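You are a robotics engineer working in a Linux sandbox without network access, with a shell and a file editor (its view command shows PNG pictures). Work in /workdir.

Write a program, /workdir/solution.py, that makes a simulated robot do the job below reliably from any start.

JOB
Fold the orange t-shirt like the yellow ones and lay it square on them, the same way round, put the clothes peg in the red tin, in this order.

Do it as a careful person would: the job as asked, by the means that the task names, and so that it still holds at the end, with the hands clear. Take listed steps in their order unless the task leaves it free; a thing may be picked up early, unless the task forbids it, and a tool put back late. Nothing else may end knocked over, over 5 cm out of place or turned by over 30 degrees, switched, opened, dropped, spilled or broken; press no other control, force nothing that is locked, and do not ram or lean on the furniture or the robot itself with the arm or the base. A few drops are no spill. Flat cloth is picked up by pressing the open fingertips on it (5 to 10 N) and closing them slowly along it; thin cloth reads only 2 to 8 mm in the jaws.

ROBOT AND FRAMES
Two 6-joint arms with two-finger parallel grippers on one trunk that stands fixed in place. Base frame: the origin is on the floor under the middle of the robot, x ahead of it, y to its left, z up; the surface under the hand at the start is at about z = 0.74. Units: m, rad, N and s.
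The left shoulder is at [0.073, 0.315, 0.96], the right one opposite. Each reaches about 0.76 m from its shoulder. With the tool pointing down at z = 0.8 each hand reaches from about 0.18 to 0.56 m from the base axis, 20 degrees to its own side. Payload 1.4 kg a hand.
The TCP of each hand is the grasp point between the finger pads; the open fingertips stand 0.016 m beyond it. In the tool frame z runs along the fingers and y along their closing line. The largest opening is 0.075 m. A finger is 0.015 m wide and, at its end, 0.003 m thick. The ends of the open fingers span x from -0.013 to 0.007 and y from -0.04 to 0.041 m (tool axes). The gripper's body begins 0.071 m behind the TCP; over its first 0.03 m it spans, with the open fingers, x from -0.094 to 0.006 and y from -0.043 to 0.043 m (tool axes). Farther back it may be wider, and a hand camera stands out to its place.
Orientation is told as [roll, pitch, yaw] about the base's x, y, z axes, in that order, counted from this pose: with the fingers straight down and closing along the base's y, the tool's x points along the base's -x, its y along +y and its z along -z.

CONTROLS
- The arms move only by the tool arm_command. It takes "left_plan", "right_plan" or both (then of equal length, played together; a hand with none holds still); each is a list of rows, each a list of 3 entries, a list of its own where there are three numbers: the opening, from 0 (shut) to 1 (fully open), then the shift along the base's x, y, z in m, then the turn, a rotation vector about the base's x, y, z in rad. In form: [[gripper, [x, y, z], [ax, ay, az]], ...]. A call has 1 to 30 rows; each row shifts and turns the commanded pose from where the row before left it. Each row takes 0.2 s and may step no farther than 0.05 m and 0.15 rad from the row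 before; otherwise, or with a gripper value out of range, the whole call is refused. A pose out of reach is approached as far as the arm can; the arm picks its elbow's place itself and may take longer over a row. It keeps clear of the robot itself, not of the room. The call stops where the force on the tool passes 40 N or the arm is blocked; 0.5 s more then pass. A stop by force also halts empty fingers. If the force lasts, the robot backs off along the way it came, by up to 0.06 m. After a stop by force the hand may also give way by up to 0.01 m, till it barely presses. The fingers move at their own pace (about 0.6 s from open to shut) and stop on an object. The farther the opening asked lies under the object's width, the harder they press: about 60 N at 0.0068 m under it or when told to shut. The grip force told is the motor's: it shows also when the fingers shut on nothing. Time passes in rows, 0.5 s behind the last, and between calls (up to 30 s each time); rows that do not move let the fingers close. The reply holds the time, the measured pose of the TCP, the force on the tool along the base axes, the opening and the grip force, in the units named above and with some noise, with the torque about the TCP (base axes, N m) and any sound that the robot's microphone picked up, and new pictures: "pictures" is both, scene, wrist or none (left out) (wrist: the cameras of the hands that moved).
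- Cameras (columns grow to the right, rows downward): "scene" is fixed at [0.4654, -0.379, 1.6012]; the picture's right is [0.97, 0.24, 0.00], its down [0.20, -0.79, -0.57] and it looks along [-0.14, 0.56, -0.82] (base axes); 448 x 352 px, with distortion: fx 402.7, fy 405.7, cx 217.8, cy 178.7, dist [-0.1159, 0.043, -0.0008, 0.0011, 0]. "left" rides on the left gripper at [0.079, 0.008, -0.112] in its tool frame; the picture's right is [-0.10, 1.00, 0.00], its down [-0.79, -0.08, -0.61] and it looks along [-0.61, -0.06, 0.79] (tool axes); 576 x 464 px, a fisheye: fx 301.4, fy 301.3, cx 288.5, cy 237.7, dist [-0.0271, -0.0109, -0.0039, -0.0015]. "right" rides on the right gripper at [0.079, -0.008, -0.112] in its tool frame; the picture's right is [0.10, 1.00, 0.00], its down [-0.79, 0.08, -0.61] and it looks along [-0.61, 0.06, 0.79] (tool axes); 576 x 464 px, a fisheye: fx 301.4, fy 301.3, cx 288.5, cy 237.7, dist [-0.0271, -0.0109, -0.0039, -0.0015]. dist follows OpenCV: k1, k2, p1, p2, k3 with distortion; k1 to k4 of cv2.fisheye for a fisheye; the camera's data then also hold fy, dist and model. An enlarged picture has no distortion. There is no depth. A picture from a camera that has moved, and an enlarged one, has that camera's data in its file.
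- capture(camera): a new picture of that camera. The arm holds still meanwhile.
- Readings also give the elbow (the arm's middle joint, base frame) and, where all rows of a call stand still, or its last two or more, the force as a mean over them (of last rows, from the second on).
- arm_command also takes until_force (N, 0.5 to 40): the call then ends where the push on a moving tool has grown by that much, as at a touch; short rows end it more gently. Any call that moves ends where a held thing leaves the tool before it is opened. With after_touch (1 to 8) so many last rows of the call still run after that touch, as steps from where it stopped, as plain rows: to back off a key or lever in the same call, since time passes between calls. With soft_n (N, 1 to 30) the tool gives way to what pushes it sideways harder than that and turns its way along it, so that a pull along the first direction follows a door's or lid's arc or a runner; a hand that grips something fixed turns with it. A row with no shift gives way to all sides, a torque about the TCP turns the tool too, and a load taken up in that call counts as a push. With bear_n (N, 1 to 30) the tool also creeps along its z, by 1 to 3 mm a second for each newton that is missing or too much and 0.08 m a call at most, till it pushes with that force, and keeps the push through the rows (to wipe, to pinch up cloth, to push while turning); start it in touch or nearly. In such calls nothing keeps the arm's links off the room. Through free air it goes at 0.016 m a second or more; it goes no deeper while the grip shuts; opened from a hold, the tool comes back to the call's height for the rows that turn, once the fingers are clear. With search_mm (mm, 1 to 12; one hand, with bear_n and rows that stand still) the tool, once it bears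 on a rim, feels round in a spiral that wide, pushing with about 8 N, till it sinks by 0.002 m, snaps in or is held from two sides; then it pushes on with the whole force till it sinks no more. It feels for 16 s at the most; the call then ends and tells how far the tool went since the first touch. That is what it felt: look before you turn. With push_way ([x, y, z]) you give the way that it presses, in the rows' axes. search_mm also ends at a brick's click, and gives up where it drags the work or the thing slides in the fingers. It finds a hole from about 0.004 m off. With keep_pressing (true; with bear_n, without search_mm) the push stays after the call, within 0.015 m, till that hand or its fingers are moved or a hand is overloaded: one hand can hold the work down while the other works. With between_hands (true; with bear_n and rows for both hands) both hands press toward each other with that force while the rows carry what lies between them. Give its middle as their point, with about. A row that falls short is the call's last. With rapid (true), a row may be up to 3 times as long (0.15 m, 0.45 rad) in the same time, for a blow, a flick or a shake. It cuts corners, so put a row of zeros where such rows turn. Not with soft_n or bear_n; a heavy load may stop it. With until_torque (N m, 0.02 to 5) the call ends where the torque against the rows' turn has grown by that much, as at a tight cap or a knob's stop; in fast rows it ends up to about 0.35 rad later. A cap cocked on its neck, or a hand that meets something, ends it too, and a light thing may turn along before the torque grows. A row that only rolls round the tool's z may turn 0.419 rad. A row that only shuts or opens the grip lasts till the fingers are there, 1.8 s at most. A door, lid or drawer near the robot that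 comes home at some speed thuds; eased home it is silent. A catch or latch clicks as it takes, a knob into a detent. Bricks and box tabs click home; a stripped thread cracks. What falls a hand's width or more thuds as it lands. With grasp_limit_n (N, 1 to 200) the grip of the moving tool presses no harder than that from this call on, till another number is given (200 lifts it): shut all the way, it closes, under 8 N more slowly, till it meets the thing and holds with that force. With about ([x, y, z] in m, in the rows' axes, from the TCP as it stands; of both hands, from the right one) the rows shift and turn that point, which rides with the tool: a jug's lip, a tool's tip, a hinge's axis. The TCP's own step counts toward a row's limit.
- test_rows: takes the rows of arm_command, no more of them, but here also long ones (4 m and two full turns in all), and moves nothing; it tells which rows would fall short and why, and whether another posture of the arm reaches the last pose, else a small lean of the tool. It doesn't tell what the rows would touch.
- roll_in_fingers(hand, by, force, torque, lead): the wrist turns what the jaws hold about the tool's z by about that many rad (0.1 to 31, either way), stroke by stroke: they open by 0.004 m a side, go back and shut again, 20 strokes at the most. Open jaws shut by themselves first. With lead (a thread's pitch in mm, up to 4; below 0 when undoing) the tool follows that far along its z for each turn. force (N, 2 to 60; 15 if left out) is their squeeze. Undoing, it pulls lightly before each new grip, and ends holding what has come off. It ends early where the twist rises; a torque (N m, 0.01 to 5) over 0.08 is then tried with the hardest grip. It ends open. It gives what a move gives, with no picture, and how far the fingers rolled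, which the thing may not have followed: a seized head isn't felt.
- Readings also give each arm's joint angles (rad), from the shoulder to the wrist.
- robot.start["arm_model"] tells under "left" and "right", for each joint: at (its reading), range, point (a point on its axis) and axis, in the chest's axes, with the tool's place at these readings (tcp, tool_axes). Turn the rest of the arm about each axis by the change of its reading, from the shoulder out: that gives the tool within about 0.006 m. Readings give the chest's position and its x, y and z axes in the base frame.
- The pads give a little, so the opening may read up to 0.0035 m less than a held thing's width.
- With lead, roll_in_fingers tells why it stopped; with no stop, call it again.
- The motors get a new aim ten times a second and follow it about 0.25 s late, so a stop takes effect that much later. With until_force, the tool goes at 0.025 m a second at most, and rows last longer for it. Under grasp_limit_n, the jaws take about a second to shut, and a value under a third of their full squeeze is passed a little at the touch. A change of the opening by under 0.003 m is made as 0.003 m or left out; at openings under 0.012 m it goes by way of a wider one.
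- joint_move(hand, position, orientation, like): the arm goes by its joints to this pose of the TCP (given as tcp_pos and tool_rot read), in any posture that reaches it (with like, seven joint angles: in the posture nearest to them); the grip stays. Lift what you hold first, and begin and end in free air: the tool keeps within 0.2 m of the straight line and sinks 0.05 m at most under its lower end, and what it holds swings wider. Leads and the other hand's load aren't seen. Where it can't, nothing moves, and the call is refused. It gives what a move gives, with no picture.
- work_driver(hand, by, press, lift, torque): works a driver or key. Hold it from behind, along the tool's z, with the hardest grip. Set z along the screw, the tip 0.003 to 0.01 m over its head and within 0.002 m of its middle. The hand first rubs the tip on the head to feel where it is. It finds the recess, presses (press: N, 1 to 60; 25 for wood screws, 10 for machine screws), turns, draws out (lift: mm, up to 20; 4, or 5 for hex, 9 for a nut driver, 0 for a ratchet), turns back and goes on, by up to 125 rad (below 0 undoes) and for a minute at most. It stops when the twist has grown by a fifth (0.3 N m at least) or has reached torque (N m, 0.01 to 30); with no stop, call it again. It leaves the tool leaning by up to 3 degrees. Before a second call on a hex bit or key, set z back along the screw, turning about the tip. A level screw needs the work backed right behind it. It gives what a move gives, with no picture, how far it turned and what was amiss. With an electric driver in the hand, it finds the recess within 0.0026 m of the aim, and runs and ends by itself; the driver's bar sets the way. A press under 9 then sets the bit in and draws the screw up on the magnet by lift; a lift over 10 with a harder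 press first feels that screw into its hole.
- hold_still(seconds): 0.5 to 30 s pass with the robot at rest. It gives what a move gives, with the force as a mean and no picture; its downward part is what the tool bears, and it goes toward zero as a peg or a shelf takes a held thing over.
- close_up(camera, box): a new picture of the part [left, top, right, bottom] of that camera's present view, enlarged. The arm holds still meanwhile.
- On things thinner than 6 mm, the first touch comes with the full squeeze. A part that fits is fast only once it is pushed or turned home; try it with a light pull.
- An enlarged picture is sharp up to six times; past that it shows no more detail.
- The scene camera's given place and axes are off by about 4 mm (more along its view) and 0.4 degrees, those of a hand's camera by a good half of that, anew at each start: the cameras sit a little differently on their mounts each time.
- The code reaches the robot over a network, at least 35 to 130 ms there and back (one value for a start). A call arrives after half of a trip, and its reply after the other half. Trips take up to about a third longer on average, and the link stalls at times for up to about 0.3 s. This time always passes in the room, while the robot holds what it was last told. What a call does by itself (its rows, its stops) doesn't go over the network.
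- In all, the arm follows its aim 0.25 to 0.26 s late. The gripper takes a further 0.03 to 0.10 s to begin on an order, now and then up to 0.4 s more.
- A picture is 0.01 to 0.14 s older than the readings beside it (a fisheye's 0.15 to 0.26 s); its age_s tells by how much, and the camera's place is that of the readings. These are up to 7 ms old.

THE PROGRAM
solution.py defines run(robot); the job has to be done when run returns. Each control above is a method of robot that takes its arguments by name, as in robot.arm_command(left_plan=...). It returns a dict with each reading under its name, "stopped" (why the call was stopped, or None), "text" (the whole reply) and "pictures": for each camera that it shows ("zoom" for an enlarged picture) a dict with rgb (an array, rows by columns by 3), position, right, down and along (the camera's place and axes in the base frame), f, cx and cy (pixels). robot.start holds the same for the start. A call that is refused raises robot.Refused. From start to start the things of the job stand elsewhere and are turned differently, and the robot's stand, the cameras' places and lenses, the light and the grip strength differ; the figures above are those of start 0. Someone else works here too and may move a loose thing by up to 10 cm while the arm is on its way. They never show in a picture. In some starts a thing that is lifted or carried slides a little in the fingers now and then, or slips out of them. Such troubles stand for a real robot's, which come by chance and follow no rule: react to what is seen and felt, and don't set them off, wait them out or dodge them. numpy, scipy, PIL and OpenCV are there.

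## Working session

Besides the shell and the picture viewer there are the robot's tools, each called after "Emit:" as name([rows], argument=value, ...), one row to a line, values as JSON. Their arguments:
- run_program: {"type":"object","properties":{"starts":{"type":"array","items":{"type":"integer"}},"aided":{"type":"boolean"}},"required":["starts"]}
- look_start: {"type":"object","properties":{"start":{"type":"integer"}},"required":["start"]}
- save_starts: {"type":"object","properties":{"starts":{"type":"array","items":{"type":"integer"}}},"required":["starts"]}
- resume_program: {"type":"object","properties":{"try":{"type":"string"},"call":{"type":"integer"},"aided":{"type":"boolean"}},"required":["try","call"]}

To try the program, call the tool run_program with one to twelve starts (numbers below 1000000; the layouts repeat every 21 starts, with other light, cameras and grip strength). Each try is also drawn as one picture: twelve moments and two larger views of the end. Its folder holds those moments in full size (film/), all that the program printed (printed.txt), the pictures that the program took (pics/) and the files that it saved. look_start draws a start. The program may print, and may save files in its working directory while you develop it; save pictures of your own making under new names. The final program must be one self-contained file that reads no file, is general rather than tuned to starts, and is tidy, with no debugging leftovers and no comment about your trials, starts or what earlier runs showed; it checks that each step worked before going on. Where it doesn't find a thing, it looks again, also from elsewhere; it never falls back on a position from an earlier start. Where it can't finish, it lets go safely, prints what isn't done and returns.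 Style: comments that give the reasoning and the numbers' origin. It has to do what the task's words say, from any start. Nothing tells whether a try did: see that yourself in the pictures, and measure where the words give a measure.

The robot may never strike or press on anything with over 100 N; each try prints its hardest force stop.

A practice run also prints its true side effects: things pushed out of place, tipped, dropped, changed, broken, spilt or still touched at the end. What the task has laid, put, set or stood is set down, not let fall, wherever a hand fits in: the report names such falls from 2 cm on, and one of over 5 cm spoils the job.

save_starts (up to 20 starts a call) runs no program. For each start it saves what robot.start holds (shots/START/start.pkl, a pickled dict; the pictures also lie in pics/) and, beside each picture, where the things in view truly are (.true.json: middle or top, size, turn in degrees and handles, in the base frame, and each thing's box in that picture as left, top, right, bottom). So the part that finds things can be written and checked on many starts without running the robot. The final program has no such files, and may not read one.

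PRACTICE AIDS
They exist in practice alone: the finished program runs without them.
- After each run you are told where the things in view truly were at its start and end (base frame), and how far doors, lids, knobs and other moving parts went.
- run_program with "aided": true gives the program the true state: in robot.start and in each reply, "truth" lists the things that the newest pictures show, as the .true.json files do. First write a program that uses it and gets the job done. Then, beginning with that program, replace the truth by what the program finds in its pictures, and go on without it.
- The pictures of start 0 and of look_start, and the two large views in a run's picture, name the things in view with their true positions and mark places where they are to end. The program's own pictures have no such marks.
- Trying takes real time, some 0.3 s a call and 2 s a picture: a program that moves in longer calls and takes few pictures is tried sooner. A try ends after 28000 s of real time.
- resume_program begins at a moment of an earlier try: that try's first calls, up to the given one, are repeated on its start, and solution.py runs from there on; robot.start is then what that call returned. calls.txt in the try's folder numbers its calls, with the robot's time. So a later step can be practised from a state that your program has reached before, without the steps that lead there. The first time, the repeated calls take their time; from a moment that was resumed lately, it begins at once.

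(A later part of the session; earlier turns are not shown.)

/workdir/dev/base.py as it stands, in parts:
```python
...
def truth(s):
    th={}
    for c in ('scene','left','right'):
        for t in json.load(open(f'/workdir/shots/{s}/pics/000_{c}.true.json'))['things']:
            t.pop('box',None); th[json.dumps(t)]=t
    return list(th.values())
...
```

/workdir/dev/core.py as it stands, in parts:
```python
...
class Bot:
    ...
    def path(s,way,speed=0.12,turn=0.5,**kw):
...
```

View /workdir/dev/o.png

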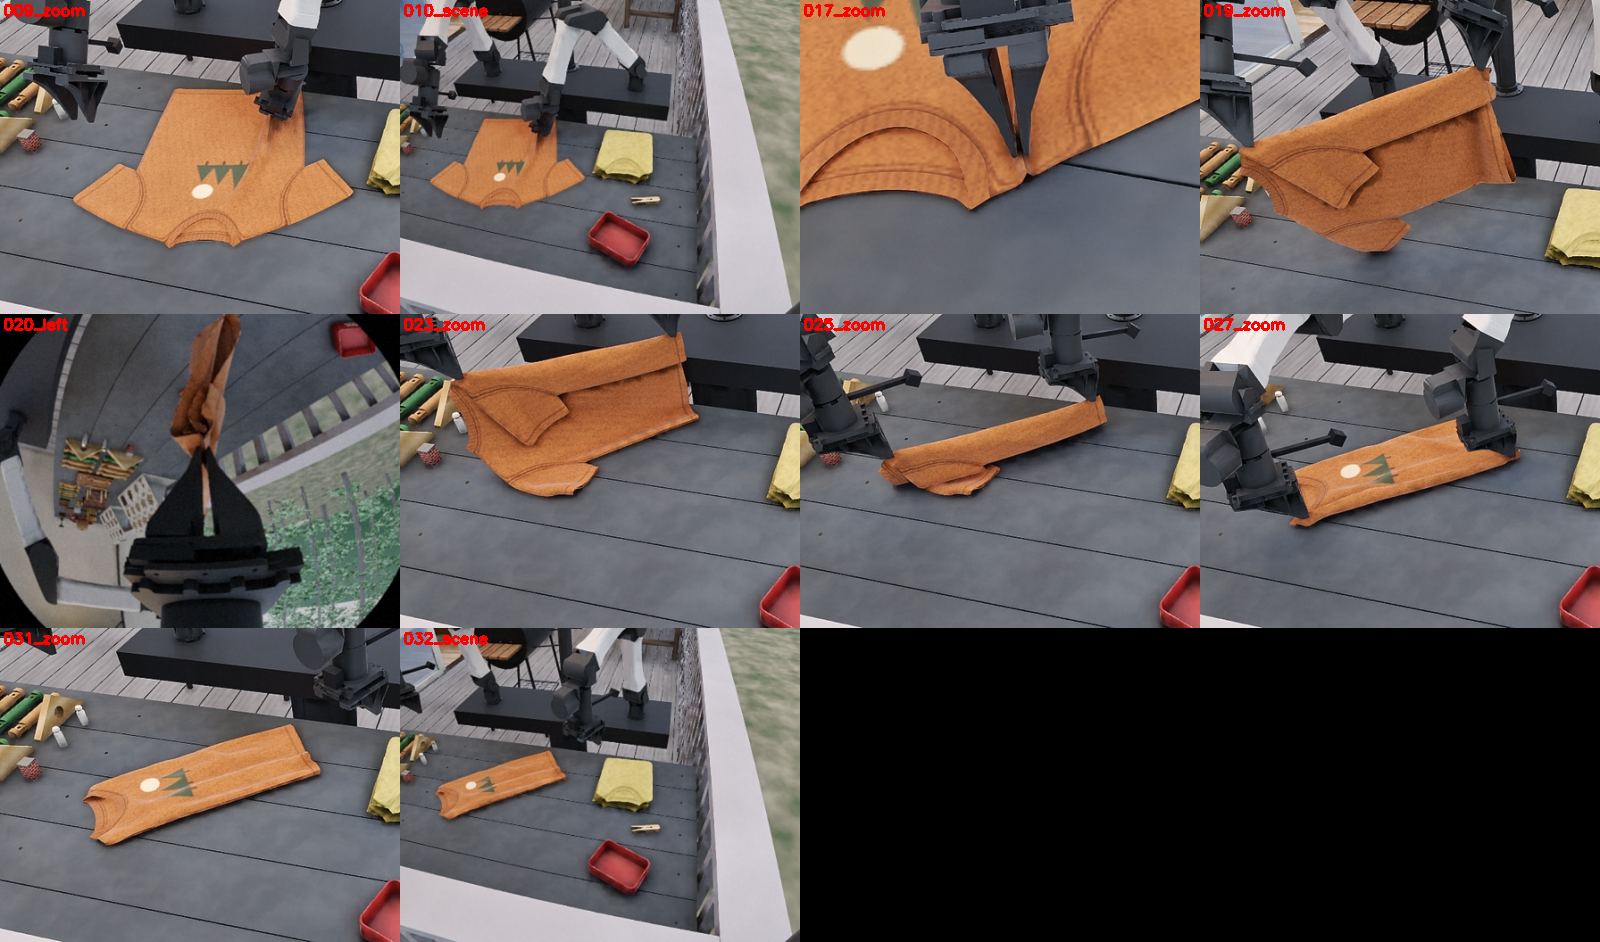

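```bash
cd /workdir; ls; ls dev runs; cat dev/core.py; cat dev/e2.py; cat dev/base.py
```

```text
dev
pics
runs
shots
solution.py
start0
dev:
base.py
cdata.pkl
cmodel.py
core.py
cpar.npy
cpar.pkl
d1.py
e1.py
e2.py
e3.py
fake.py
fitc.py
fitc2.py
log.sh
m_left0.png
m_left1.png
m_right0.png
m_right1.png
m_scene0.png
m_scene1.png
mk.sh
mont.py
o.png
o1.py
o2.py
o3.py
o4.py
reach.py
sheet.py

runs:
003_start4
004_start4
005_start4
006_start4
007_start4
import numpy as np, cv2, time
from scipy.spatial.transform import Rotation as Rot
DOWN=np.diag([-1.,1.,-1.])
SIDES=('left','right')
def rot(v): return Rot.from_rotvec(v).as_matrix()
def rvec(R): return Rot.from_matrix(R).as_rotvec()
def tool(yaw=0.,pitch=0.,roll=0.):
    "pitch>0: fingers point away from the camera side (outward); roll>0: fingers point to tool +y"
    return rot([0,0,yaw])@rot([0,-pitch,0])@rot([roll,0,0])@DOWN
class Kin:
    def __init__(s,m,chest):
        k=[0,1,3,4,5,6]
        s.at=np.array(m['at'])[k]; s.rng=np.array(m['range'])[k]
        s.ax=np.array(m['axis'])[k]; s.ax/=np.linalg.norm(s.ax,axis=1)[:,None]
        s.pt=np.array(m['point'])[k]+chest; s.tcp=np.array(m['tcp'])+chest
        u,_,v=np.linalg.svd(np.array(m['tool_axes']).T); s.R=u@v
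    def fk(s,q,full=False):
        R=np.eye(3); t=np.zeros(3); P=[];A=[]
        E=Rot.from_rotvec(s.ax*(q-s.at)[:,None]).as_matrix()
        for i in range(6):
            P.append(R@s.pt[i]+t); A.append(R@s.ax[i])
            t=t+R@(s.pt[i]-E[i]@s.pt[i]); R=R@E[i]
        if full: return R@s.tcp+t,R@s.R,np.array(P),np.array(A)
        return R@s.tcp+t,R@s.R
    def ik(s,p,R,q):
        q=np.array(q,float)
        for _ in range(60):
            p1,R1,P,A=s.fk(q,True)
            e=np.r_[p-p1,0.2*rvec(R@R1.T)]
            if np.linalg.norm(e)<2e-4: break
            J=np.vstack([np.cross(A,p1-P).T,0.2*A.T])
            d=J.T@np.linalg.solve(J@J.T+1e-4*np.eye(6),e)
            d*=min(1,0.4/np.abs(d).max())
            q=np.clip(q+d,s.rng[:,0],s.rng[:,1])
        return q,np.linalg.norm(e)
class Bot:
    def __init__(s,robot):
        s.r=robot; s.last=robot.start
        s.grip={h:min(1.,s.last[h+'_width']/0.075) if s.last[h+'_finger_force']<5 else 0. for h in SIDES}
    def pos(s,h): return np.array(s.last[h+'_tcp_pos'])
    def R(s,h): return Rot.from_euler('xyz',s.last[h+'_tool_rot']).as_matrix()@DOWN
    def q(s,h): return np.array(s.last[h+'_joint angles'])[[0,1,3,4,5,6]]
    def say(s,tag,hs=SIDES):
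        L=s.last
        for h in hs: print(f"{L['time']:6.1f} {tag:10s} {h[0]} p={L[h+'_tcp_pos']} r={L[h+'_tool_rot']} F={L[h+'_wrist_force']} w={L[h+'_width']} g={L[h+'_finger_force']}",L['stopped'] or '',*[f'{k}: {v}' for k,v in L.items() if k.startswith(h+' ') and 'joints allow' not in k or 'sound' in k])
    def cmd(s,**kw):
        s.last=s.r.arm_command(**kw); return s.last
    def path(s,way,speed=0.12,turn=0.5,**kw):
        "way: hand -> list of (pos,R); all hands the same number"
        rows={h:[] for h in way}; cur={h:(s.pos(h),s.R(h)) for h in way}
        for i in range(len(next(iter(way.values())))):
            d={h:(np.array(way[h][i][0])-cur[h][0],rvec(way[h][i][1]@cur[h][1].T)) for h in way}
            n=int(max(1,np.ceil(max(max(np.linalg.norm(a)/speed,np.linalg.norm(b)/turn) for a,b in d.values())/0.2)))
            for h in way:
                rows[h]+=[[s.grip[h],(d[h][0]/n).tolist(),(d[h][1]/n).tolist()]]*n
                cur[h]=(np.array(way[h][i][0]),way[h][i][1])
        N=len(next(iter(rows.values())))
        for i in range(0,N,30):
            s.cmd(**{h+'_plan':rows[h][i:i+30] for h in way},**kw)
            if s.last['stopped']: break
        return s.last
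    def go(s,speed=0.2,turn=0.7,**tg): return s.path({h:[v] for h,v in tg.items()},speed,turn)
    def shift(s,speed=0.1,kw={},**tg): return s.path({h:[(s.pos(h)+v,s.R(h))] for h,v in tg.items()},speed,**kw)
    def hold(s,hs,grips,**kw):
        s.cmd(**{h+'_plan':[[float(g),[0,0,0],[0,0,0]] for g in grips] for h in hs},**kw)
        for h in hs: s.grip[h]=float(grips[-1])
    def zoom(s,pts):
        p=s.cam; uv=project(p,np.array(pts,float)); H,W=p['rgb'].shape[:2]
        a=np.clip(uv.min(0),0,[W,H]); b=np.clip(uv.max(0),0,[W,H])
        return s.r.close_up(camera='scene',box=[int(a[0]),int(a[1]),int(b[0]),int(b[1])])['pictures']['zoom']
    def near(s,c,d=0.1): return s.zoom([np.array(c)+d*np.array([i,j,k]) for i in(-1,1) for j in(-1,1) for k in(-.6,.6)])
def project(p,X):
    d=np.asarray(X,float)-p['position']
    x,y,z=d@p['right'],d@p['down'],d@p['along']
    fy=p.get('fy',p['f'])
    if p.get('model')=='fisheye':
        r=np.hypot(x,y); t=np.arctan2(r,z); k=p['dist']
        td=t*(1+k[0]*t**2+k[1]*t**4+k[2]*t**6+k[3]*t**8); s=td/np.maximum(r,1e-9)
        u,v=x*s,y*s; ok=t<1.15
    else:
        ok=z>0.01; z=np.where(ok,z,1); u,v=x/z,y/z
        if 'dist' in p and p.get('model')=='radial':
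            k1,k2,p1,p2,k3=p['dist']; r2=u*u+v*v; ok=ok&(r2<1.2); g=1+k1*r2+k2*r2**2+k3*r2**3
            u,v=u*g+2*p1*u*v+p2*(r2+2*u*u), v*g+p1*(r2+2*v*v)+2*p2*u*v
    return np.stack([np.where(ok,p['f']*u+p['cx'],-1e4),np.where(ok,fy*v+p['cy'],-1e4)],-1)
TIP=np.array([-0.003,0,0.014]); TABLE=0.74; UP=np.array([0,0,1.]); D=np.radians
def unit(a): return np.array([np.cos(a),np.sin(a),0.])
def slerp(A,B,t): return rot(t*rvec(B@A.T))@A
class Bot2(Bot):
    def __init__(s,robot):
        super().__init__(robot); st=robot.start
        s.kin={h:Kin(st['arm_model'][h],np.array(st['chest position'])) for h in SIDES}
        for k in s.kin.values():
            k.rng[2,0]=0.3; k.rng[3]=[-1.45,1.45]; k.rng[4]=[0.12,3.02]; k.rng[5]=[-2.0,2.0]
        s.cam=st['pictures']['scene']; s.want={h:s.R(h) for h in SIDES}
    def tip(s,h): return s.pos(h)+s.R(h)@TIP
    def lean(s,h,tip,R,q):
        k=s.kin[h]; r=tip-k.pt[0]; ax=np.cross(r,UP); ax/=np.linalg.norm(ax)
        def tr(a):
            R1=rot(ax*a)@R; q1,e=k.ik(tip-R1@TIP,R1,q); return R1,q1,e
        R1,q1,e=tr(0)
        if e<5e-4: return R1,q1,0
        best=(e,R1,q1)
        for a in np.arange(0.15,1.6,0.15):
            R1,q1,e=tr(a)
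            if e<5e-4:
                lo,hi=a-0.15,a
                for _ in range(4):
                    R2,q2,e=tr((lo+hi)/2)
                    if e<5e-4: hi=(lo+hi)/2; R1,q1=R2,q2
                    else: lo=(lo+hi)/2
                return R1,q1,0
            if e<best[0]: best=(e,R1,q1)
        return best[1],best[2],best[0]
    def plan(s,way,speed,turn):
        "way: hand -> [(tip,R)]"
        hs=list(way); cur={h:(s.tip(h),s.R(h)) for h in hs}; q={h:s.q(h) for h in hs}
        pose={h:(s.pos(h),s.R(h)) for h in hs}; rows={h:[] for h in hs}
        for i in range(len(way[hs[0]])):
            end={h:(np.array(way[h][i][0],float),s.lean(h,np.array(way[h][i][0],float),way[h][i][1],q[h])[0]) for h in hs}
            n=int(max(1,np.ceil(max(max(np.linalg.norm(end[h][0]-cur[h][0])/speed,np.linalg.norm(rvec(end[h][1]@cur[h][1].T))/turn) for h in hs)/0.2)))
            for j in range(1,n+1):
                d={}
                for h in hs:
                    t=cur[h][0]+(end[h][0]-cur[h][0])*j/n
                    R,q[h],e=s.lean(h,t,slerp(cur[h][1],end[h][1],j/n),q[h])
                    if e: print('  unreachable',h,t.round(3),round(e,3),q[h].round(2))
                    p=t-R@TIP; d[h]=(p-pose[h][0],rvec(R@pose[h][1].T)); pose[h]=(p,R)
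                m=int(np.ceil(max(max(np.linalg.norm(a)/0.049,np.linalg.norm(b)/0.148) for a,b in d.values())+1e-9))
                for h in hs: rows[h]+=[[s.grip[h],(d[h][0]/m).tolist(),(d[h][1]/m).tolist()]]*m
            cur=end
        return rows
    def move(s,tag='',speed=0.2,turn=0.7,kw={},**way):
        way={h:(w if isinstance(w,list) else [w]) for h,w in way.items()}
        rows=s.plan(way,speed,turn); N=len(next(iter(rows.values())))
        for i in range(0,N,30):
            s.cmd(**{h+'_plan':rows[h][i:i+30] for h in way},**kw)
            s.say(tag,list(way))
            if s.last['stopped']: break
        for h in way: print('        err',h,((s.tip(h)-way[h][-1][0])*1000).round(0))
    def pinch(s,op=0.45,n=7,**tg):
        hs=list(tg)
        for h in hs: s.grip[h]=op
        s.move('above',**{h:(tg[h][0]+0.05*UP,tg[h][1]) for h in hs})
        s.move('near',speed=0.1,**{h:(tg[h][0]+0.014*UP,tg[h][1]) for h in hs})
        s.hold(hs,[op]*7,bear_n=n,push_way=[0,0,-1]); s.say('bear',hs)
        for h in hs: print('        err',h,((s.tip(h)-tg[h][0])*1000).round(0))
        s.hold(hs,list(np.linspace(op,0.17,4)[1:])+[0],bear_n=n,push_way=[0,0,-1]); s.say('shut',hs)
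    def wide(s): return s.zoom([[x,y,z] for x in(0.15,0.7) for y in(-0.45,0.2) for z in(0.74,0.9)])
def frame(t):
    c=np.array(t['own_corners']); o=(c[0]+c[1])/2; u=np.array(t['neck'])-o; u[2]=0; u/=np.linalg.norm(u); return o,u,np.cross(UP,u),np.arctan2(u[1],u[0])
def run(robot):
    b=Bot2(robot)
    o,u,v,a=frame(robot.start['truth'][0])
    Ph=o+0.02*u+0.0945*v; Ps=o+0.415*u+0.0945*v; B=np.array([0.06,-0.3,0.742])
    d=0
    while np.linalg.norm(Ps-d*u-B)>0.62 and (Ph-d*u)[0]>0.2: d+=0.005
    b.grip['left']=0.4; b.grip['right']=0.4
    b.move('clear',speed=0.24,left=[(np.array([0.3,0.25,0.95]),tool(0)),(Ph+0.1*UP,tool(a,-0.3))],right=[(np.array([0.38,-0.2,0.93]),tool(0,0.3)),(np.array([0.52,-0.28,0.87]),tool(0,0.6))])
    b.pinch(op=0.4,left=(Ph,tool(a,-0.3)))
    T=Ph-d*u+0.03*UP
    b.move('pull',speed=0.1,left=[(Ph+0.02*UP,tool(a,-0.3)),(T,tool(a-0.3,-0.3,-0.6))])
    b.wide()
    t=robot.capture(camera='scene')['truth'][0]; print(t)
    c=np.array(t['own_corners']); v2=c[3]-c[2]; v2[2]=0; v2/=np.linalg.norm(v2); u2=np.cross(v2,UP); a2=np.arctan2(u2[1],u2[0])
    Ps=np.array(t['neck'])-0.019*u2+0.0945*v2; az=np.arctan2(*(Ps-B)[1::-1])
    b.pinch(op=0.4,right=(Ps,tool((a2+az)/2,D(35))))
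    b.near(Ps,0.07)
    L=0.39; at=D(-50); ut=unit(at); vt=np.cross(UP,ut); H=np.array([0.35,0.08,TABLE])
    def line(P,ang,pl=0.,pr=0.,rl=0.): return (P,tool(ang,pl,rl)),(P+L*unit(ang),tool(ang,pr))
    def both(tag,ls,**k): b.move(tag,left=[l[0] for l in ls],right=[l[1] for l in ls],**k)
    P0=b.tip('left'); d=b.tip('right')-P0; a0=np.arctan2(d[1],d[0]); print('L0',np.linalg.norm(d)); P0[2]=TABLE
    S=H+0.0*vt+0.37*UP
    both('lift',[line(P0+0.09*UP+[0,0.02,0],a0-0.08,-0.2,D(35),-0.6)]+[line(P0+(S-P0)*[k*k,k,0]+(0.1+0.27*min(1,k*1.6))*UP,a0+(at-a0)*k,0.3*k,D(35)*(1-k),-0.6*(1-k)) for k in (0.25,0.5,0.75,1)],speed=0.15)
    b.zoom([[x,y,z] for x in(0.25,0.6) for y in(-0.4,0.1) for z in(0.74,1.15)]); robot.capture(camera='left')
    both('leg1',[line(H-0.19*vt+0.185*UP,at,0.2)],speed=0.1)
    b.wide()
    both('leg2',[line(H-0.09*vt+0.095*UP,at,0.1)],speed=0.1)
    b.wide()
    both('leg2',[line(H-0.005*vt+0.012*UP,at,0.)],speed=0.1)
    b.wide()
    b.hold(SIDES,[0.4,0.4])
    b.move('up',left=[(b.tip('left')+0.08*UP,tool(at)),(np.array([0.33,0.2,0.92]),tool(-0.5))],right=[(b.tip('right')+0.08*UP,tool(at)),(np.array([0.33,-0.42,0.95]),tool(-0.5))])
    b.wide(); print(robot.capture(camera='scene')['truth'][0])
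import numpy as np, cv2, pickle, json
from scipy.spatial.transform import Rotation as Rot
DOWN=np.diag([-1.,1.,-1.])
def load(s): return pickle.load(open(f'/workdir/shots/{s}/start.pkl','rb'))
def truth(s):
    th={}
    for c in ('scene','left','right'):
        for t in json.load(open(f'/workdir/shots/{s}/pics/000_{c}.true.json'))['things']:
            t.pop('box',None); th[json.dumps(t)]=t
    return list(th.values())
def loadpic(path):
    p=json.load(open(path+'.json')); p={k:(np.array(v) if isinstance(v,list) else v) for k,v in p.items()}
    p['rgb']=cv2.imread(path+'.png')[:,:,::-1].copy(); return p
def project(p,X):
    d=np.asarray(X,float)-p['position']
    x,y,z=d@p['right'],d@p['down'],d@p['along']
    fy=p.get('fy',p['f'])
    if p.get('model')=='fisheye':
        r=np.hypot(x,y); t=np.arctan2(r,z); k=p['dist']
        td=t*(1+k[0]*t**2+k[1]*t**4+k[2]*t**6+k[3]*t**8); s=td/np.maximum(r,1e-9)
        u,v=x*s,y*s; ok=t<1.15
    else:
        ok=z>0.01; z=np.where(ok,z,1); u,v=x/z,y/z
        if 'dist' in p and p.get('model')=='radial':
            k1,k2,p1,p2,k3=p['dist']; r2=u*u+v*v; ok=ok&(r2<1.2); g=1+k1*r2+k2*r2**2+k3*r2**3
            u,v=u*g+2*p1*u*v+p2*(r2+2*u*u), v*g+p1*(r2+2*v*v)+2*p2*u*v
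    return np.stack([np.where(ok,p['f']*u+p['cx'],-1e4),np.where(ok,fy*v+p['cy'],-1e4)],-1)
def ortho(p,z=0.742,x0=0.0,x1=0.95,y0=-0.7,y1=0.7,res=0.002):
    xs=np.arange(x1,x0,-res); ys=np.arange(y1,y0,-res)
    X,Y=np.meshgrid(xs,ys,indexing='ij')
    uv=project(p,np.stack([X,Y,np.full_like(X,z)],-1)).astype(np.float32)
    return cv2.remap(p['rgb'],uv[...,0],uv[...,1],cv2.INTER_LINEAR)
def grid(im,x0=0.0,x1=0.95,y0=-0.7,y1=0.7,res=0.002,step=0.1):
    im=im.copy(); o=im.copy()
    for x in np.arange(np.ceil(x0/step)*step,x1,step):
        r=int(round((x1-x)/res)); cv2.line(o,(0,r),(im.shape[1],r),(0,255,255),1); cv2.putText(im,f'{x:.2f}',(2,r-2),0,0.35,(255,255,0),1)
    for y in np.arange(np.ceil(y0/step)*step,y1,step):
        c=int(round((y1-y)/res)); cv2.line(o,(c,0),(c,im.shape[0]),(0,255,255),1); cv2.putText(im,f'{y:.2f}',(c+2,10),0,0.35,(255,255,0),1)
    return cv2.addWeighted(im,0.75,o,0.25,0)
def save(n,im): cv2.imwrite(n,im[:,:,::-1])
```

```bash
cd /workdir; cat dev/cmodel.py dev/fake.py dev/d1.py dev/sheet.py dev/log.sh dev/mk.sh; ls runs/007_start4 runs/007_start4/pics; cat runs/007_start4/calls.txt
```

```text
import numpy as np,pickle,os
# capsules in the tool frame: a(3), b(3), r, mirrored?, n
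C0=[([-0.003,0.003,0.012],[0.0,0.035,-0.07],0.012,1,5),([-0.005,0.003,0.012],[-0.06,0.03,-0.07],0.012,1,5),
    ([-0.003,0.038,-0.08],[-0.085,0.038,-0.08],0.018,1,4),([-0.085,0.0,-0.085],[-0.005,0.0,-0.085],0.018,0,3),
    ([-0.044,0,-0.11],[-0.044,0,-0.166],0.04,0,3),([0.079,0,-0.12],[0.075,0,-0.125],0.025,0,2),([0.07,0,-0.125],[-0.01,0,-0.15],0.015,0,4)]
X0=np.r_[np.concatenate([np.r_[a,b,r] for a,b,r,_,_ in C0]),[0.045,0.03,0.045,0.04,0.045,0.05,0.0,0.0,0.0,0.02]]
def spheres(x,h,p,R,P,A,g):
    loc=[];rad=[];op=[]
    for i,(_,_,_,mir,n) in enumerate(C0):
        a,b,r=x[7*i:7*i+3],x[7*i+3:7*i+6],x[7*i+6]; pts=a+(b-a)*np.linspace(0,1,n)[:,None]
        for s in ((1,-1) if mir else (1,)):
            loc.append(pts*[1,s,1]); rad+=[r]*n; op+=[s*mir*(0.0375 if i<2 else x[-1])]*n
    loc=np.concatenate(loc)[None]+g[:,None,None]*np.array(op)[None,:,None]*[0,1,0]
    S=[p[:,None]+np.einsum('nij,nsj->nsi',R,loc)]
    wr,wo,j4r,far,uar,basr,m,fo,uo,_=x[-10:]
    W=p+R@np.array([-0.044,0,-0.166]); sg=1 if h=='left' else -1
    def seg(a,b,n,r): S.append(a[:,None]+(b-a)[:,None]*np.linspace(0,1,n)[None,:,None]); rad.extend([r]*n)
    seg(W,P[:,4]+A[:,4]*wo*sg,3,wr); seg((P[:,3]+P[:,4])/2,P[:,3],2,j4r); nh=len(rad)
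    def off(a,b,o): d=np.cross(b-a,A[:,2]); return o*d/np.linalg.norm(d,axis=1)[:,None]
    o=off(P[:,2],P[:,3],fo); seg(P[:,3]+o,P[:,2]+o,8,far); o=off(P[:,1],P[:,2],uo); seg(P[:,2]+o,P[:,1]+o,8,uar)
    B=P[:,0]*[1,1,0]; seg(B+[0,0,0.87],B+[0,0,0.96],3,basr)
    return np.concatenate(S,1),np.array(rad),nh
def boxd(a,lo,hi):
    e=np.maximum(np.array(lo)-a,a-np.array(hi)); return np.linalg.norm(np.maximum(e,0),axis=-1)+np.minimum(e.max(-1),0)
def dists(x,cf,g):
    out={};S={}
    for h in cf:
        a,r,n=S[h]=spheres(x,h,*cf[h],g)
        dp=(boxd(a[:,:n],[-0.1,-0.436,0.794],[0.164,0.436,0.858])-r[:n]).min(1)
        ds=(np.linalg.norm(a[:,:n-2,None]-a[:,None,-5:],axis=3)-r[:n-2,None]-r[None,-5:]).min((1,2))
        out[h]=np.minimum(dp,ds)
    if len(cf)==2:
        a,r,_=S['left']; b=S['right'][0]
        d2=(a*a).sum(2)[:,:,None]+(b*b).sum(2)[:,None]-2*a@b.transpose(0,2,1)
        out['arms']=(np.sqrt(np.maximum(d2,0))-r[:,None]-r[None]).min((1,2))-x[-4]
    return out,S
if __name__=='__main__':
    from scipy.optimize import least_squares
    data=pickle.load(open('cdata.pkl','rb'))
    cf={h:[np.array([d[3][h][i] for d in data]) for i in range(4)] for h in('left','right')}
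    g=np.array([d[1] for d in data]); lab=np.array([d[2] for d in data]); isl=np.array([d[4]=='left' for d in data])
    def res(x):
        o,_=dists(x,cf,g); db=np.where(isl,o['left'],o['right']); da=o['arms']
        return np.r_[np.where(lab==0,np.minimum(0,np.minimum(da,db)),np.where(lab==1,db,da)),0.15*(x-X0)]
    x=X0
    for fs in (0.02,0.004):
        s=least_squares(res,x,loss='soft_l1',f_scale=fs,max_nfev=30,x_scale=0.01); x=s.x
    print(x[:-10].reshape(-1,7).round(3),x[-10:].round(3)); np.save('cpar.npy',x)
    r=s.fun[:len(data)]
    for k in 'ABCD':
        rr=np.array([a for a,d in zip(r,data) if d[0]==k and (d[2] or a)]); print(k,len(rr),np.percentile(rr*1000,[0,5,25,50,75,95,100]).round(1))
from base import *
import core, cmodel
from core import *
CP=np.load('/workdir/dev/cpar.npy')
def mk(s):
    class R: start=load(s)
    return Bot2(R)
def conf(b,h,tip,R,lean=True):
    k=b.kin[h]; q=np.array([0,0.5,1.4,1.2,1.57,0]); p0,R0=k.fk(q)
    for t in (0.33,0.66): q,e=k.ik(p0+(tip-p0)*t,slerp(R0,R,t),q)
    if lean: R,q,e=b.lean(h,tip,R,q)
    else: q,e=k.ik(tip-R@TIP,R,q); e=e if e>5e-4 else 0
    return k.fk(q,True),q,e
def clear(**c):
    o,S=cmodel.dists(CP,{h:[np.array(a)[None] for a in c[h]] for h in c},np.zeros(1)); return {k:round(float(v[0]),3) for k,v in o.items()}
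def tilt(R): return round(float(np.degrees(np.arccos(-R[2,2]))))
from fake import *
b=mk(4)
for s in range(21):
    t=truth(s); o,u,v,a=frame(t[0]); Ph=o+0.02*u+0.0945*v; Ps=o+0.415*u+0.0945*v; B=np.array([0.06,-0.3,0.742])
    d=0
    while np.linalg.norm(Ps-d*u-B)>0.62 and (Ph-d*u)[0]>0.2: d+=0.005
    cl,_,e0=conf(b,'left',Ph,tool(a,-0.3 if Ph[0]<0.29 else 0),False); c0=clear(left=cl)
    Ph=Ph-d*u; Ps=Ps-d*u; az=np.arctan2(*(Ps-B)[1::-1])
    cr,q,e=conf(b,'right',Ps,tool((a+az)/2,0.2))
    out=[]
    for roll in (-0.5,-0.9):
      for dy in np.arange(0,0.3,0.01):
        cl,_,e1=conf(b,'left',Ph+[0,dy,0.03],tool(a-0.3,-0.3,roll),False); c=clear(left=cl,right=cr)
        if c['arms']>0.02: break
      out.append((round(dy,2).item(),c['left'],round(float(e1),3)))
    print(s,'a',round(np.degrees(a)),'Ph',Ph[:2].round(3),'pinch',c0,round(float(e0),3),'pull',round(d,3),'dist',np.linalg.norm(Ps-B).round(3),'tilt',tilt(cr[1]),e,out)
import sys,glob,cv2,numpy as np,os
run=sorted(glob.glob(f'/workdir/runs/{int(sys.argv[1]):03d}_*'))[0]
pat=sys.argv[2] if len(sys.argv)>2 else '*'
fs=[f for f in sorted(glob.glob(f'{run}/pics/{pat}.png')) if not os.path.basename(f).startswith('000')]
if len(sys.argv)>3: a,b=map(int,sys.argv[3].split(':')); fs=fs[a:b]
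cols=int(sys.argv[4]) if len(sys.argv)>4 else (4 if len(fs)>6 else 3)
W=int(sys.argv[5]) if len(sys.argv)>5 else 400; H=int(W*352/448)
ims=[]
for f in fs:
    im=cv2.resize(cv2.imread(f),(W,H),interpolation=cv2.INTER_AREA); cv2.putText(im,os.path.basename(f)[:-4],(3,15),0,0.5,(0,0,255),2); ims.append(im)
while len(ims)%cols: ims.append(np.zeros_like(ims[0]))
cv2.imwrite('/workdir/dev/o.png',np.vstack([np.hstack(ims[i:i+cols]) for i in range(0,len(ims),cols)])); print(len(fs))
#!/bin/bash
f=$(ls -d /workdir/runs/$(printf %03d $1)_*)/printed.txt
sed -e 's/hand out of reach, approached as far as the arm can: row [0-9]* //' -e 's/ F=\[[^]]*, \([-0-9.]*\)\]/ Fz=\1/' -e 's/, /,/g' -e 's/  */ /g' $f | cut -c1-${2:-230}
#!/bin/bash
cd /workdir/dev; cat "$@" > ../solution.py; date
runs/007_start4:
calls.txt
film
film.png
pics
printed.txt
solution.py

runs/007_start4/pics:
000_left.json
000_left.png
000_right.json
000_right.png
000_scene.json
000_scene.png
009_zoom.json
009_zoom.png
010_scene.json
010_scene.png
017_zoom.json
017_zoom.png
019_zoom.json
019_zoom.png
020_left.json
020_left.png
023_zoom.json
023_zoom.png
025_zoom.json
025_zoom.png
027_zoom.json
027_zoom.png
031_zoom.json
031_zoom.png
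032_scene.json
032_scene.png
1 3.3 s arm_command
2 4.3 s arm_command
3 5.4 s arm_command
4 7.4 s arm_command
5 14.0 s arm_command
6 15.8 s arm_command
7 15.8 s close_up
8 15.9 s capture
9 18.3 s arm_command
10 19.5 s arm_command
11 21.5 s arm_command
12 32.8 s arm_command
13 32.9 s close_up
14 37.6 s arm_command
15 37.7 s close_up
16 37.8 s capture
17 41.0 s arm_command
18 41.0 s close_up
19 43.2 s arm_command
20 43.3 s close_up
21 45.3 s arm_command
22 45.4 s close_up
23 46.6 s arm_command
24 49.5 s arm_command
25 49.6 s close_up
26 49.6 s capture
```

View /workdir/runs/007_start4/film.png

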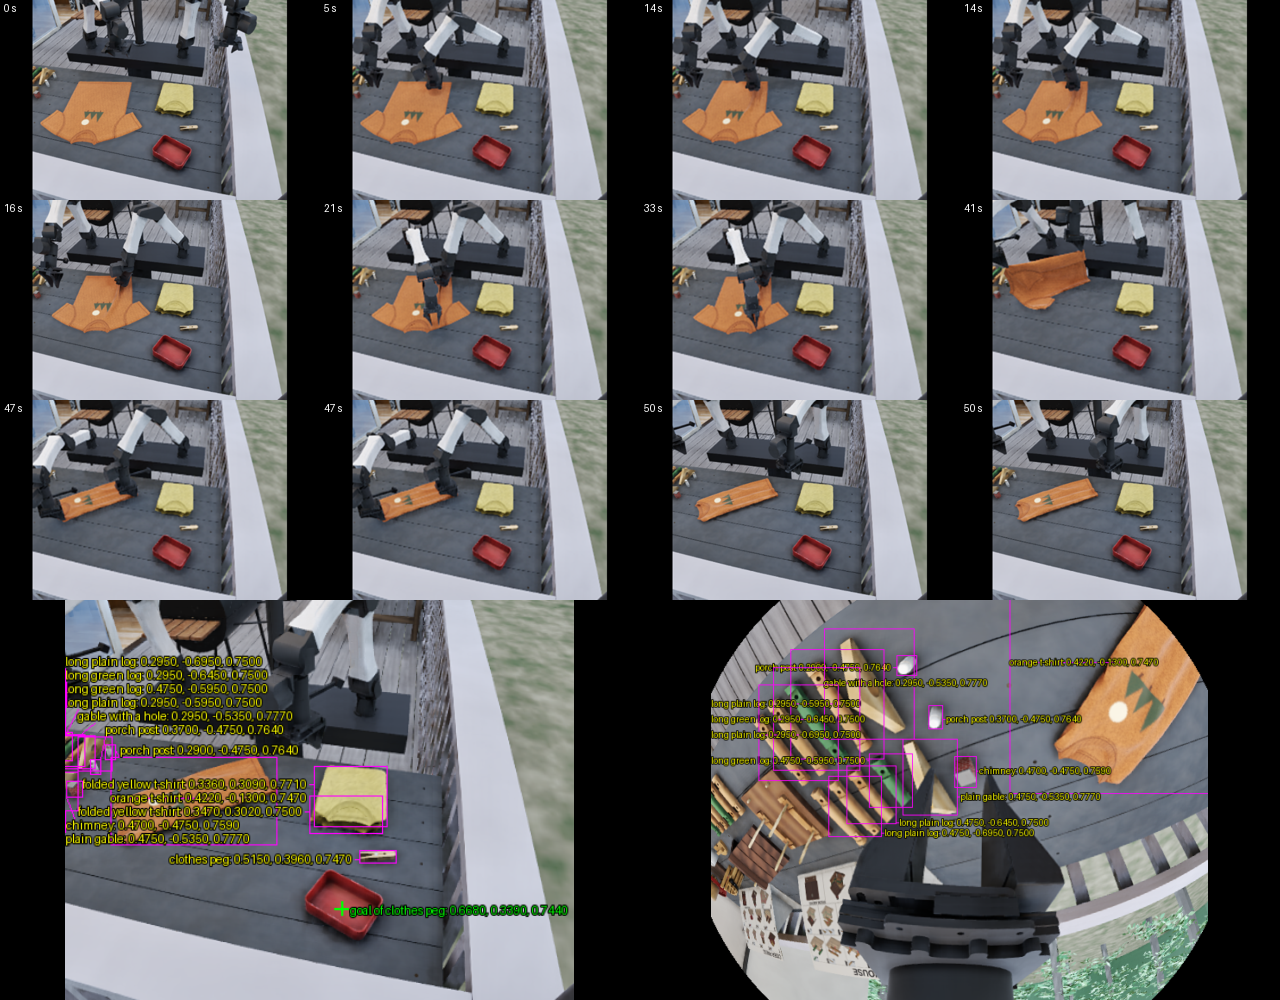

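View /workdir/start0/pics/000_scene.png

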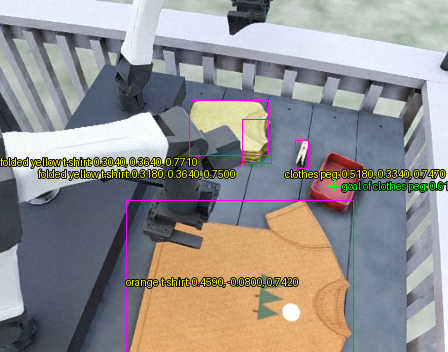

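```bash
cd /workdir; dev/log.sh 7 260; cat dev/e3.py; python3 -c "
import sys; sys.path.insert(0,'dev')
from base import *
for t in truth(4): print(t)
"
```

```text
 3.3 clear l p=[0.2675,-0.0371,0.8563] r=[-0.007,0.274,0.148] Fz=-0.3 w=0.0305 g=0.1 
 3.3 clear r p=[0.5002,-0.2801,0.8831] r=[-0.014,-0.58,-0.008] Fz=0.5 w=0.03 g=0.1 
 err left [-0. 5. 0.]
 err right [-10. -0. 3.]
 4.3 above l p=[0.2693,-0.0444,0.8159] r=[0.009,0.305,0.189] Fz=1.2 w=0.0305 g=0.1 
 err left [ 1. -2. 10.]
 5.4 near l p=[0.2708,-0.0465,0.7703] r=[0.002,0.304,0.188] Fz=1.5 w=0.0305 g=0.0 
 err left [ 3. -4. 0.]
 7.4 bear l p=[0.2722,-0.049,0.7622] r=[-0.016,0.307,0.187] Fz=6.0 w=0.0302 g=0.1 
 err left [ 4. -7. 6.]
 14.0 shut l p=[0.2715,-0.0531,0.7616] r=[-0.036,0.321,0.185] Fz=8.5 w=0.0043 g=13.3 
 15.8 pull l p=[0.2031,-0.0414,0.7644] r=[-0.536,0.358,-0.075] Fz=7.1 w=0.0043 g=12.3 left (row 6: the arm would meet the robot's body; short by 0.003 m and 0.035 rad)
 err left [ -2. 6. -20.]
{'name': 'orange t-shirt','centre': [0.421,-0.079,0.743],'corners': [[0.466,0.189,0.743],[0.161,-0.004,0.743],[0.231,-0.285,0.742],[0.59,-0.297,0.742]],'top_z': 0.761,'own_corners': [[0.161,-0.004,0.743],[0.231,-0.285,0.742],[0.59,-0.297,0.742],[0.466,0.189,0.
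 18.3 above r p=[0.5761,0.0571,0.8072] r=[0.035,-0.663,0.436] Fz=-0.6 w=0.03 g=0.0 
 err right [10. 6. 6.]
 19.5 near r p=[0.565,0.0471,0.7641] r=[-0.007,-0.581,0.431] Fz=0.1 w=0.03 g=0.1 
 err right [-2. -5. -2.]
 21.5 bear r p=[0.5657,0.0478,0.7574] r=[-0.009,-0.585,0.428] Fz=4.6 w=0.03 g=0.2 
 err right [-1. -4. 5.]
 32.8 shut r p=[0.574,0.0555,0.756] r=[-0.002,-0.632,0.422] Fz=8.8 w=0.004 g=10.7 
L0 0.3984680502220506
 37.6 lift l p=[0.3402,0.0819,1.1117] r=[0.033,-0.506,-0.88] Fz=-3.4 w=0.0037 g=11.1 
 37.6 lift r p=[0.5846,-0.2264,1.0631] r=[0.599,-0.323,-0.928] Fz=2.8 w=0.0035 g=9.6 
 err left [-3. -5. -9.]
 err right [ -6. -8. -57.]
 41.0 leg1 l p=[0.2073,-0.029,0.9492] r=[0.018,-0.206,-0.925] Fz=1.3 w=0.0037 g=11.2 
 41.0 leg1 r p=[0.4531,-0.3325,0.9629] r=[0.066,-0.012,-0.908] Fz=1.2 w=0.0035 g=9.2 
 err left [ 7. 9. 11.]
 err right [ 1. 6. 24.]
 43.2 leg2 l p=[0.278,0.0241,0.8482] r=[0.035,-0.098,-0.848] Fz=1.3 w=0.0037 g=10.7 
 43.2 leg2 r p=[0.5149,-0.279,0.8427] r=[-0.04,0.039,-0.859] Fz=-1.2 w=0.0035 g=9.0 
 err left [ 0. -1. -0.]
 err right [-16. -5. -6.]
 45.3 leg2 l p=[0.3451,0.0798,0.7652] r=[0.0,-0.007,-0.866] Fz=1.5 w=0.004 g=11.6 
 45.3 leg2 r p=[0.593,-0.2265,0.7822] r=[0.105,-0.072,-0.873] Fz=0.5 w=0.0035 g=8.7 right (row 7: the arm can't take that pose from this posture; short by 0.018 m and 0.017 rad)
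 err left [ 1. 1. -1.]
 err right [-0. -7. 17.]
 49.5 up l p=[0.3344,0.2002,0.9215] r=[0.0,0.009,-0.529] Fz=0.2 w=0.03 g=0.0 
 49.5 up r p=[0.3425,-0.4267,0.9722] r=[0.006,-0.054,-0.529] Fz=0.1 w=0.0305 g=0.1 
 err left [ 7. -1. -13.]
 err right [16. -9. 8.]
{'name': 'orange t-shirt','centre': [0.422,-0.13,0.747],'corners': [[0.344,0.097,0.754],[0.203,-0.016,0.744],[0.485,-0.333,0.745],[0.61,-0.222,0.749]],'top_z': 0.764,'own_corners': [[0.3,0.061,0.742],[0.248,0.022,0.741],[0.502,-0.163,0.741],[0.452,-0.259,0.746
import json
def run(robot):
    b=Bot2(robot); rng=np.random.default_rng(0); U=rng.uniform; out=[]
    def feas(h,poses):
        q=b.q(h); p,R=b.pos(h),b.R(h)
        for P,Q in poses:
            for t in np.linspace(0,1,6)[1:]:
                q,e=b.kin[h].ik(p+(P-p)*t,slerp(R,Q,t),q)
                if e>1e-3: return False
            p,R=P,Q
        return True
    def rows(h,poses,g):
        p,R=b.pos(h),b.R(h); o=[]
        for P,Q in poses: o.append([g,(P-p).tolist(),rvec(Q@R.T).tolist()]); p,R=P,Q
        return o
    A=lambda *a:np.array(a)
    L0=(A(0.3,0.35,0.92),tool(0)); R0=(A(0.3,-0.3,0.92),tool(0))
    n=0
    while n<440:
        k='ABCD'[n%4]; g=float(rng.choice([0,0,0.45]))
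        if k=='A':
            R=tool(U(-0.6,2.0),U(-0.3,0.9),U(-0.3,0.9)); P=A(0.36,U(-0.2,0.33),U(0.76,0.86))
            w=dict(left=[(A(0.25,0.55,0.95),tool(0.5))]*3,right=[R0,(P,R),(P-[0.24,0,0],R)])
        elif k=='B':
            R=tool(U(-1.6,1.6),U(-0.5,0.5),U(-0.5,0.5)); P=A(0.36,U(-0.1,0.52),U(0.76,0.86))
            w=dict(right=[(A(0.25,-0.5,0.95),tool(-0.5))]*3,left=[L0,(P,R),(P-[0.24,0,0],R)])
        elif k=='C':
            P=A(U(0.27,0.45),U(-0.1,0.35),U(0.8,0.95)); a=U(-1.2,0.2); v=unit(a+np.pi/2)
            RL=tool(a+rng.choice([0,0,0,-1.57,1.57])+U(-0.3,0.3),U(-0.3,0.6),U(-0.6,0.3))
            RR=tool(a+U(-0.3,0.3),U(-0.3,0.5),U(-0.2,1.2)) if U()<0.5 else tool(a+1.57+U(-0.3,0.3),U(0,1.2),U(-0.3,0.3))
            w=dict(left=[L0,(P+0.22*v,RL),(P,RL)],right=[R0,(P-0.08*v,RR),(P-0.08*v,RR)])
            w['left'][2]=(P-0.06*v,RL)
        else:
            az=U(-0.3,0.7); P=A(0.06,-0.3,U(0.76,0.95))+U(0.35,0.66)*unit(az); RR=tool(az+U(-0.5,0.3),U(0.1,0.8))
            RL=tool(U(-0.6,0.4),U(-0.4,0.2),U(-0.5,0.1)); Q=A(U(0.24,0.33),0.15,U(0.76,0.9))
            w=dict(left=[L0,(Q,RL),(Q-[0,0.38,0],RL)],right=[R0,(P,RR),(P,RR)])
        if not all(feas(h,w[h]) for h in w): continue
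        try: r=robot.test_rows(**{h+'_plan':rows(h,w[h],g) for h in w})
        except robot.Refused as e: print(e); continue
        n+=1
        out.append(dict(k=k,g=g,w={h:[(p.tolist(),R.tolist()) for p,R in w[h]] for h in w},text=r['text']))
    json.dump(out,open('probes.json','w'))
    for o in out[:12]: print(o['k'],o['text'][:300])
{'name': 'orange t-shirt', 'centre': [0.492, -0.098, 0.742], 'corners': [[0.56, 0.171, 0.743], [0.234, 0.025, 0.742], [0.294, -0.303, 0.742], [0.65, -0.326, 0.743]], 'top_z': 0.749, 'own_corners': [[0.234, 0.025, 0.742], [0.294, -0.303, 0.742], [0.65, -0.326, 0.743], [0.56, 0.171, 0.743]], 'lies_open': 1.0, 'neck': [0.692, -0.062, 0.742]}
{'name': 'clothes peg', 'centre': [0.515, 0.396, 0.747], 'size': [0.084, 0.017, 0.015], 'yaw': -73.0, 'tilt': 0, 'foot_top_z': [0.74, 0.755]}
{'name': 'peg tin', 'top': [0.668, 0.339, 0.744], 'size': [0.134, 0.094], 'yaw': -112.0}
{'name': 'folded yellow t-shirt', 'centre': [0.336, 0.309, 0.771], 'size': [0.189, 0.229, 0.021], 'yaw': -88.0, 'tilt': 0, 'foot_top_z': [0.761, 0.782]}
{'name': 'folded yellow t-shirt', 'centre': [0.347, 0.302, 0.75], 'size': [0.189, 0.229, 0.021], 'yaw': -90.0, 'tilt': 0, 'foot_top_z': [0.738, 0.762]}
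```

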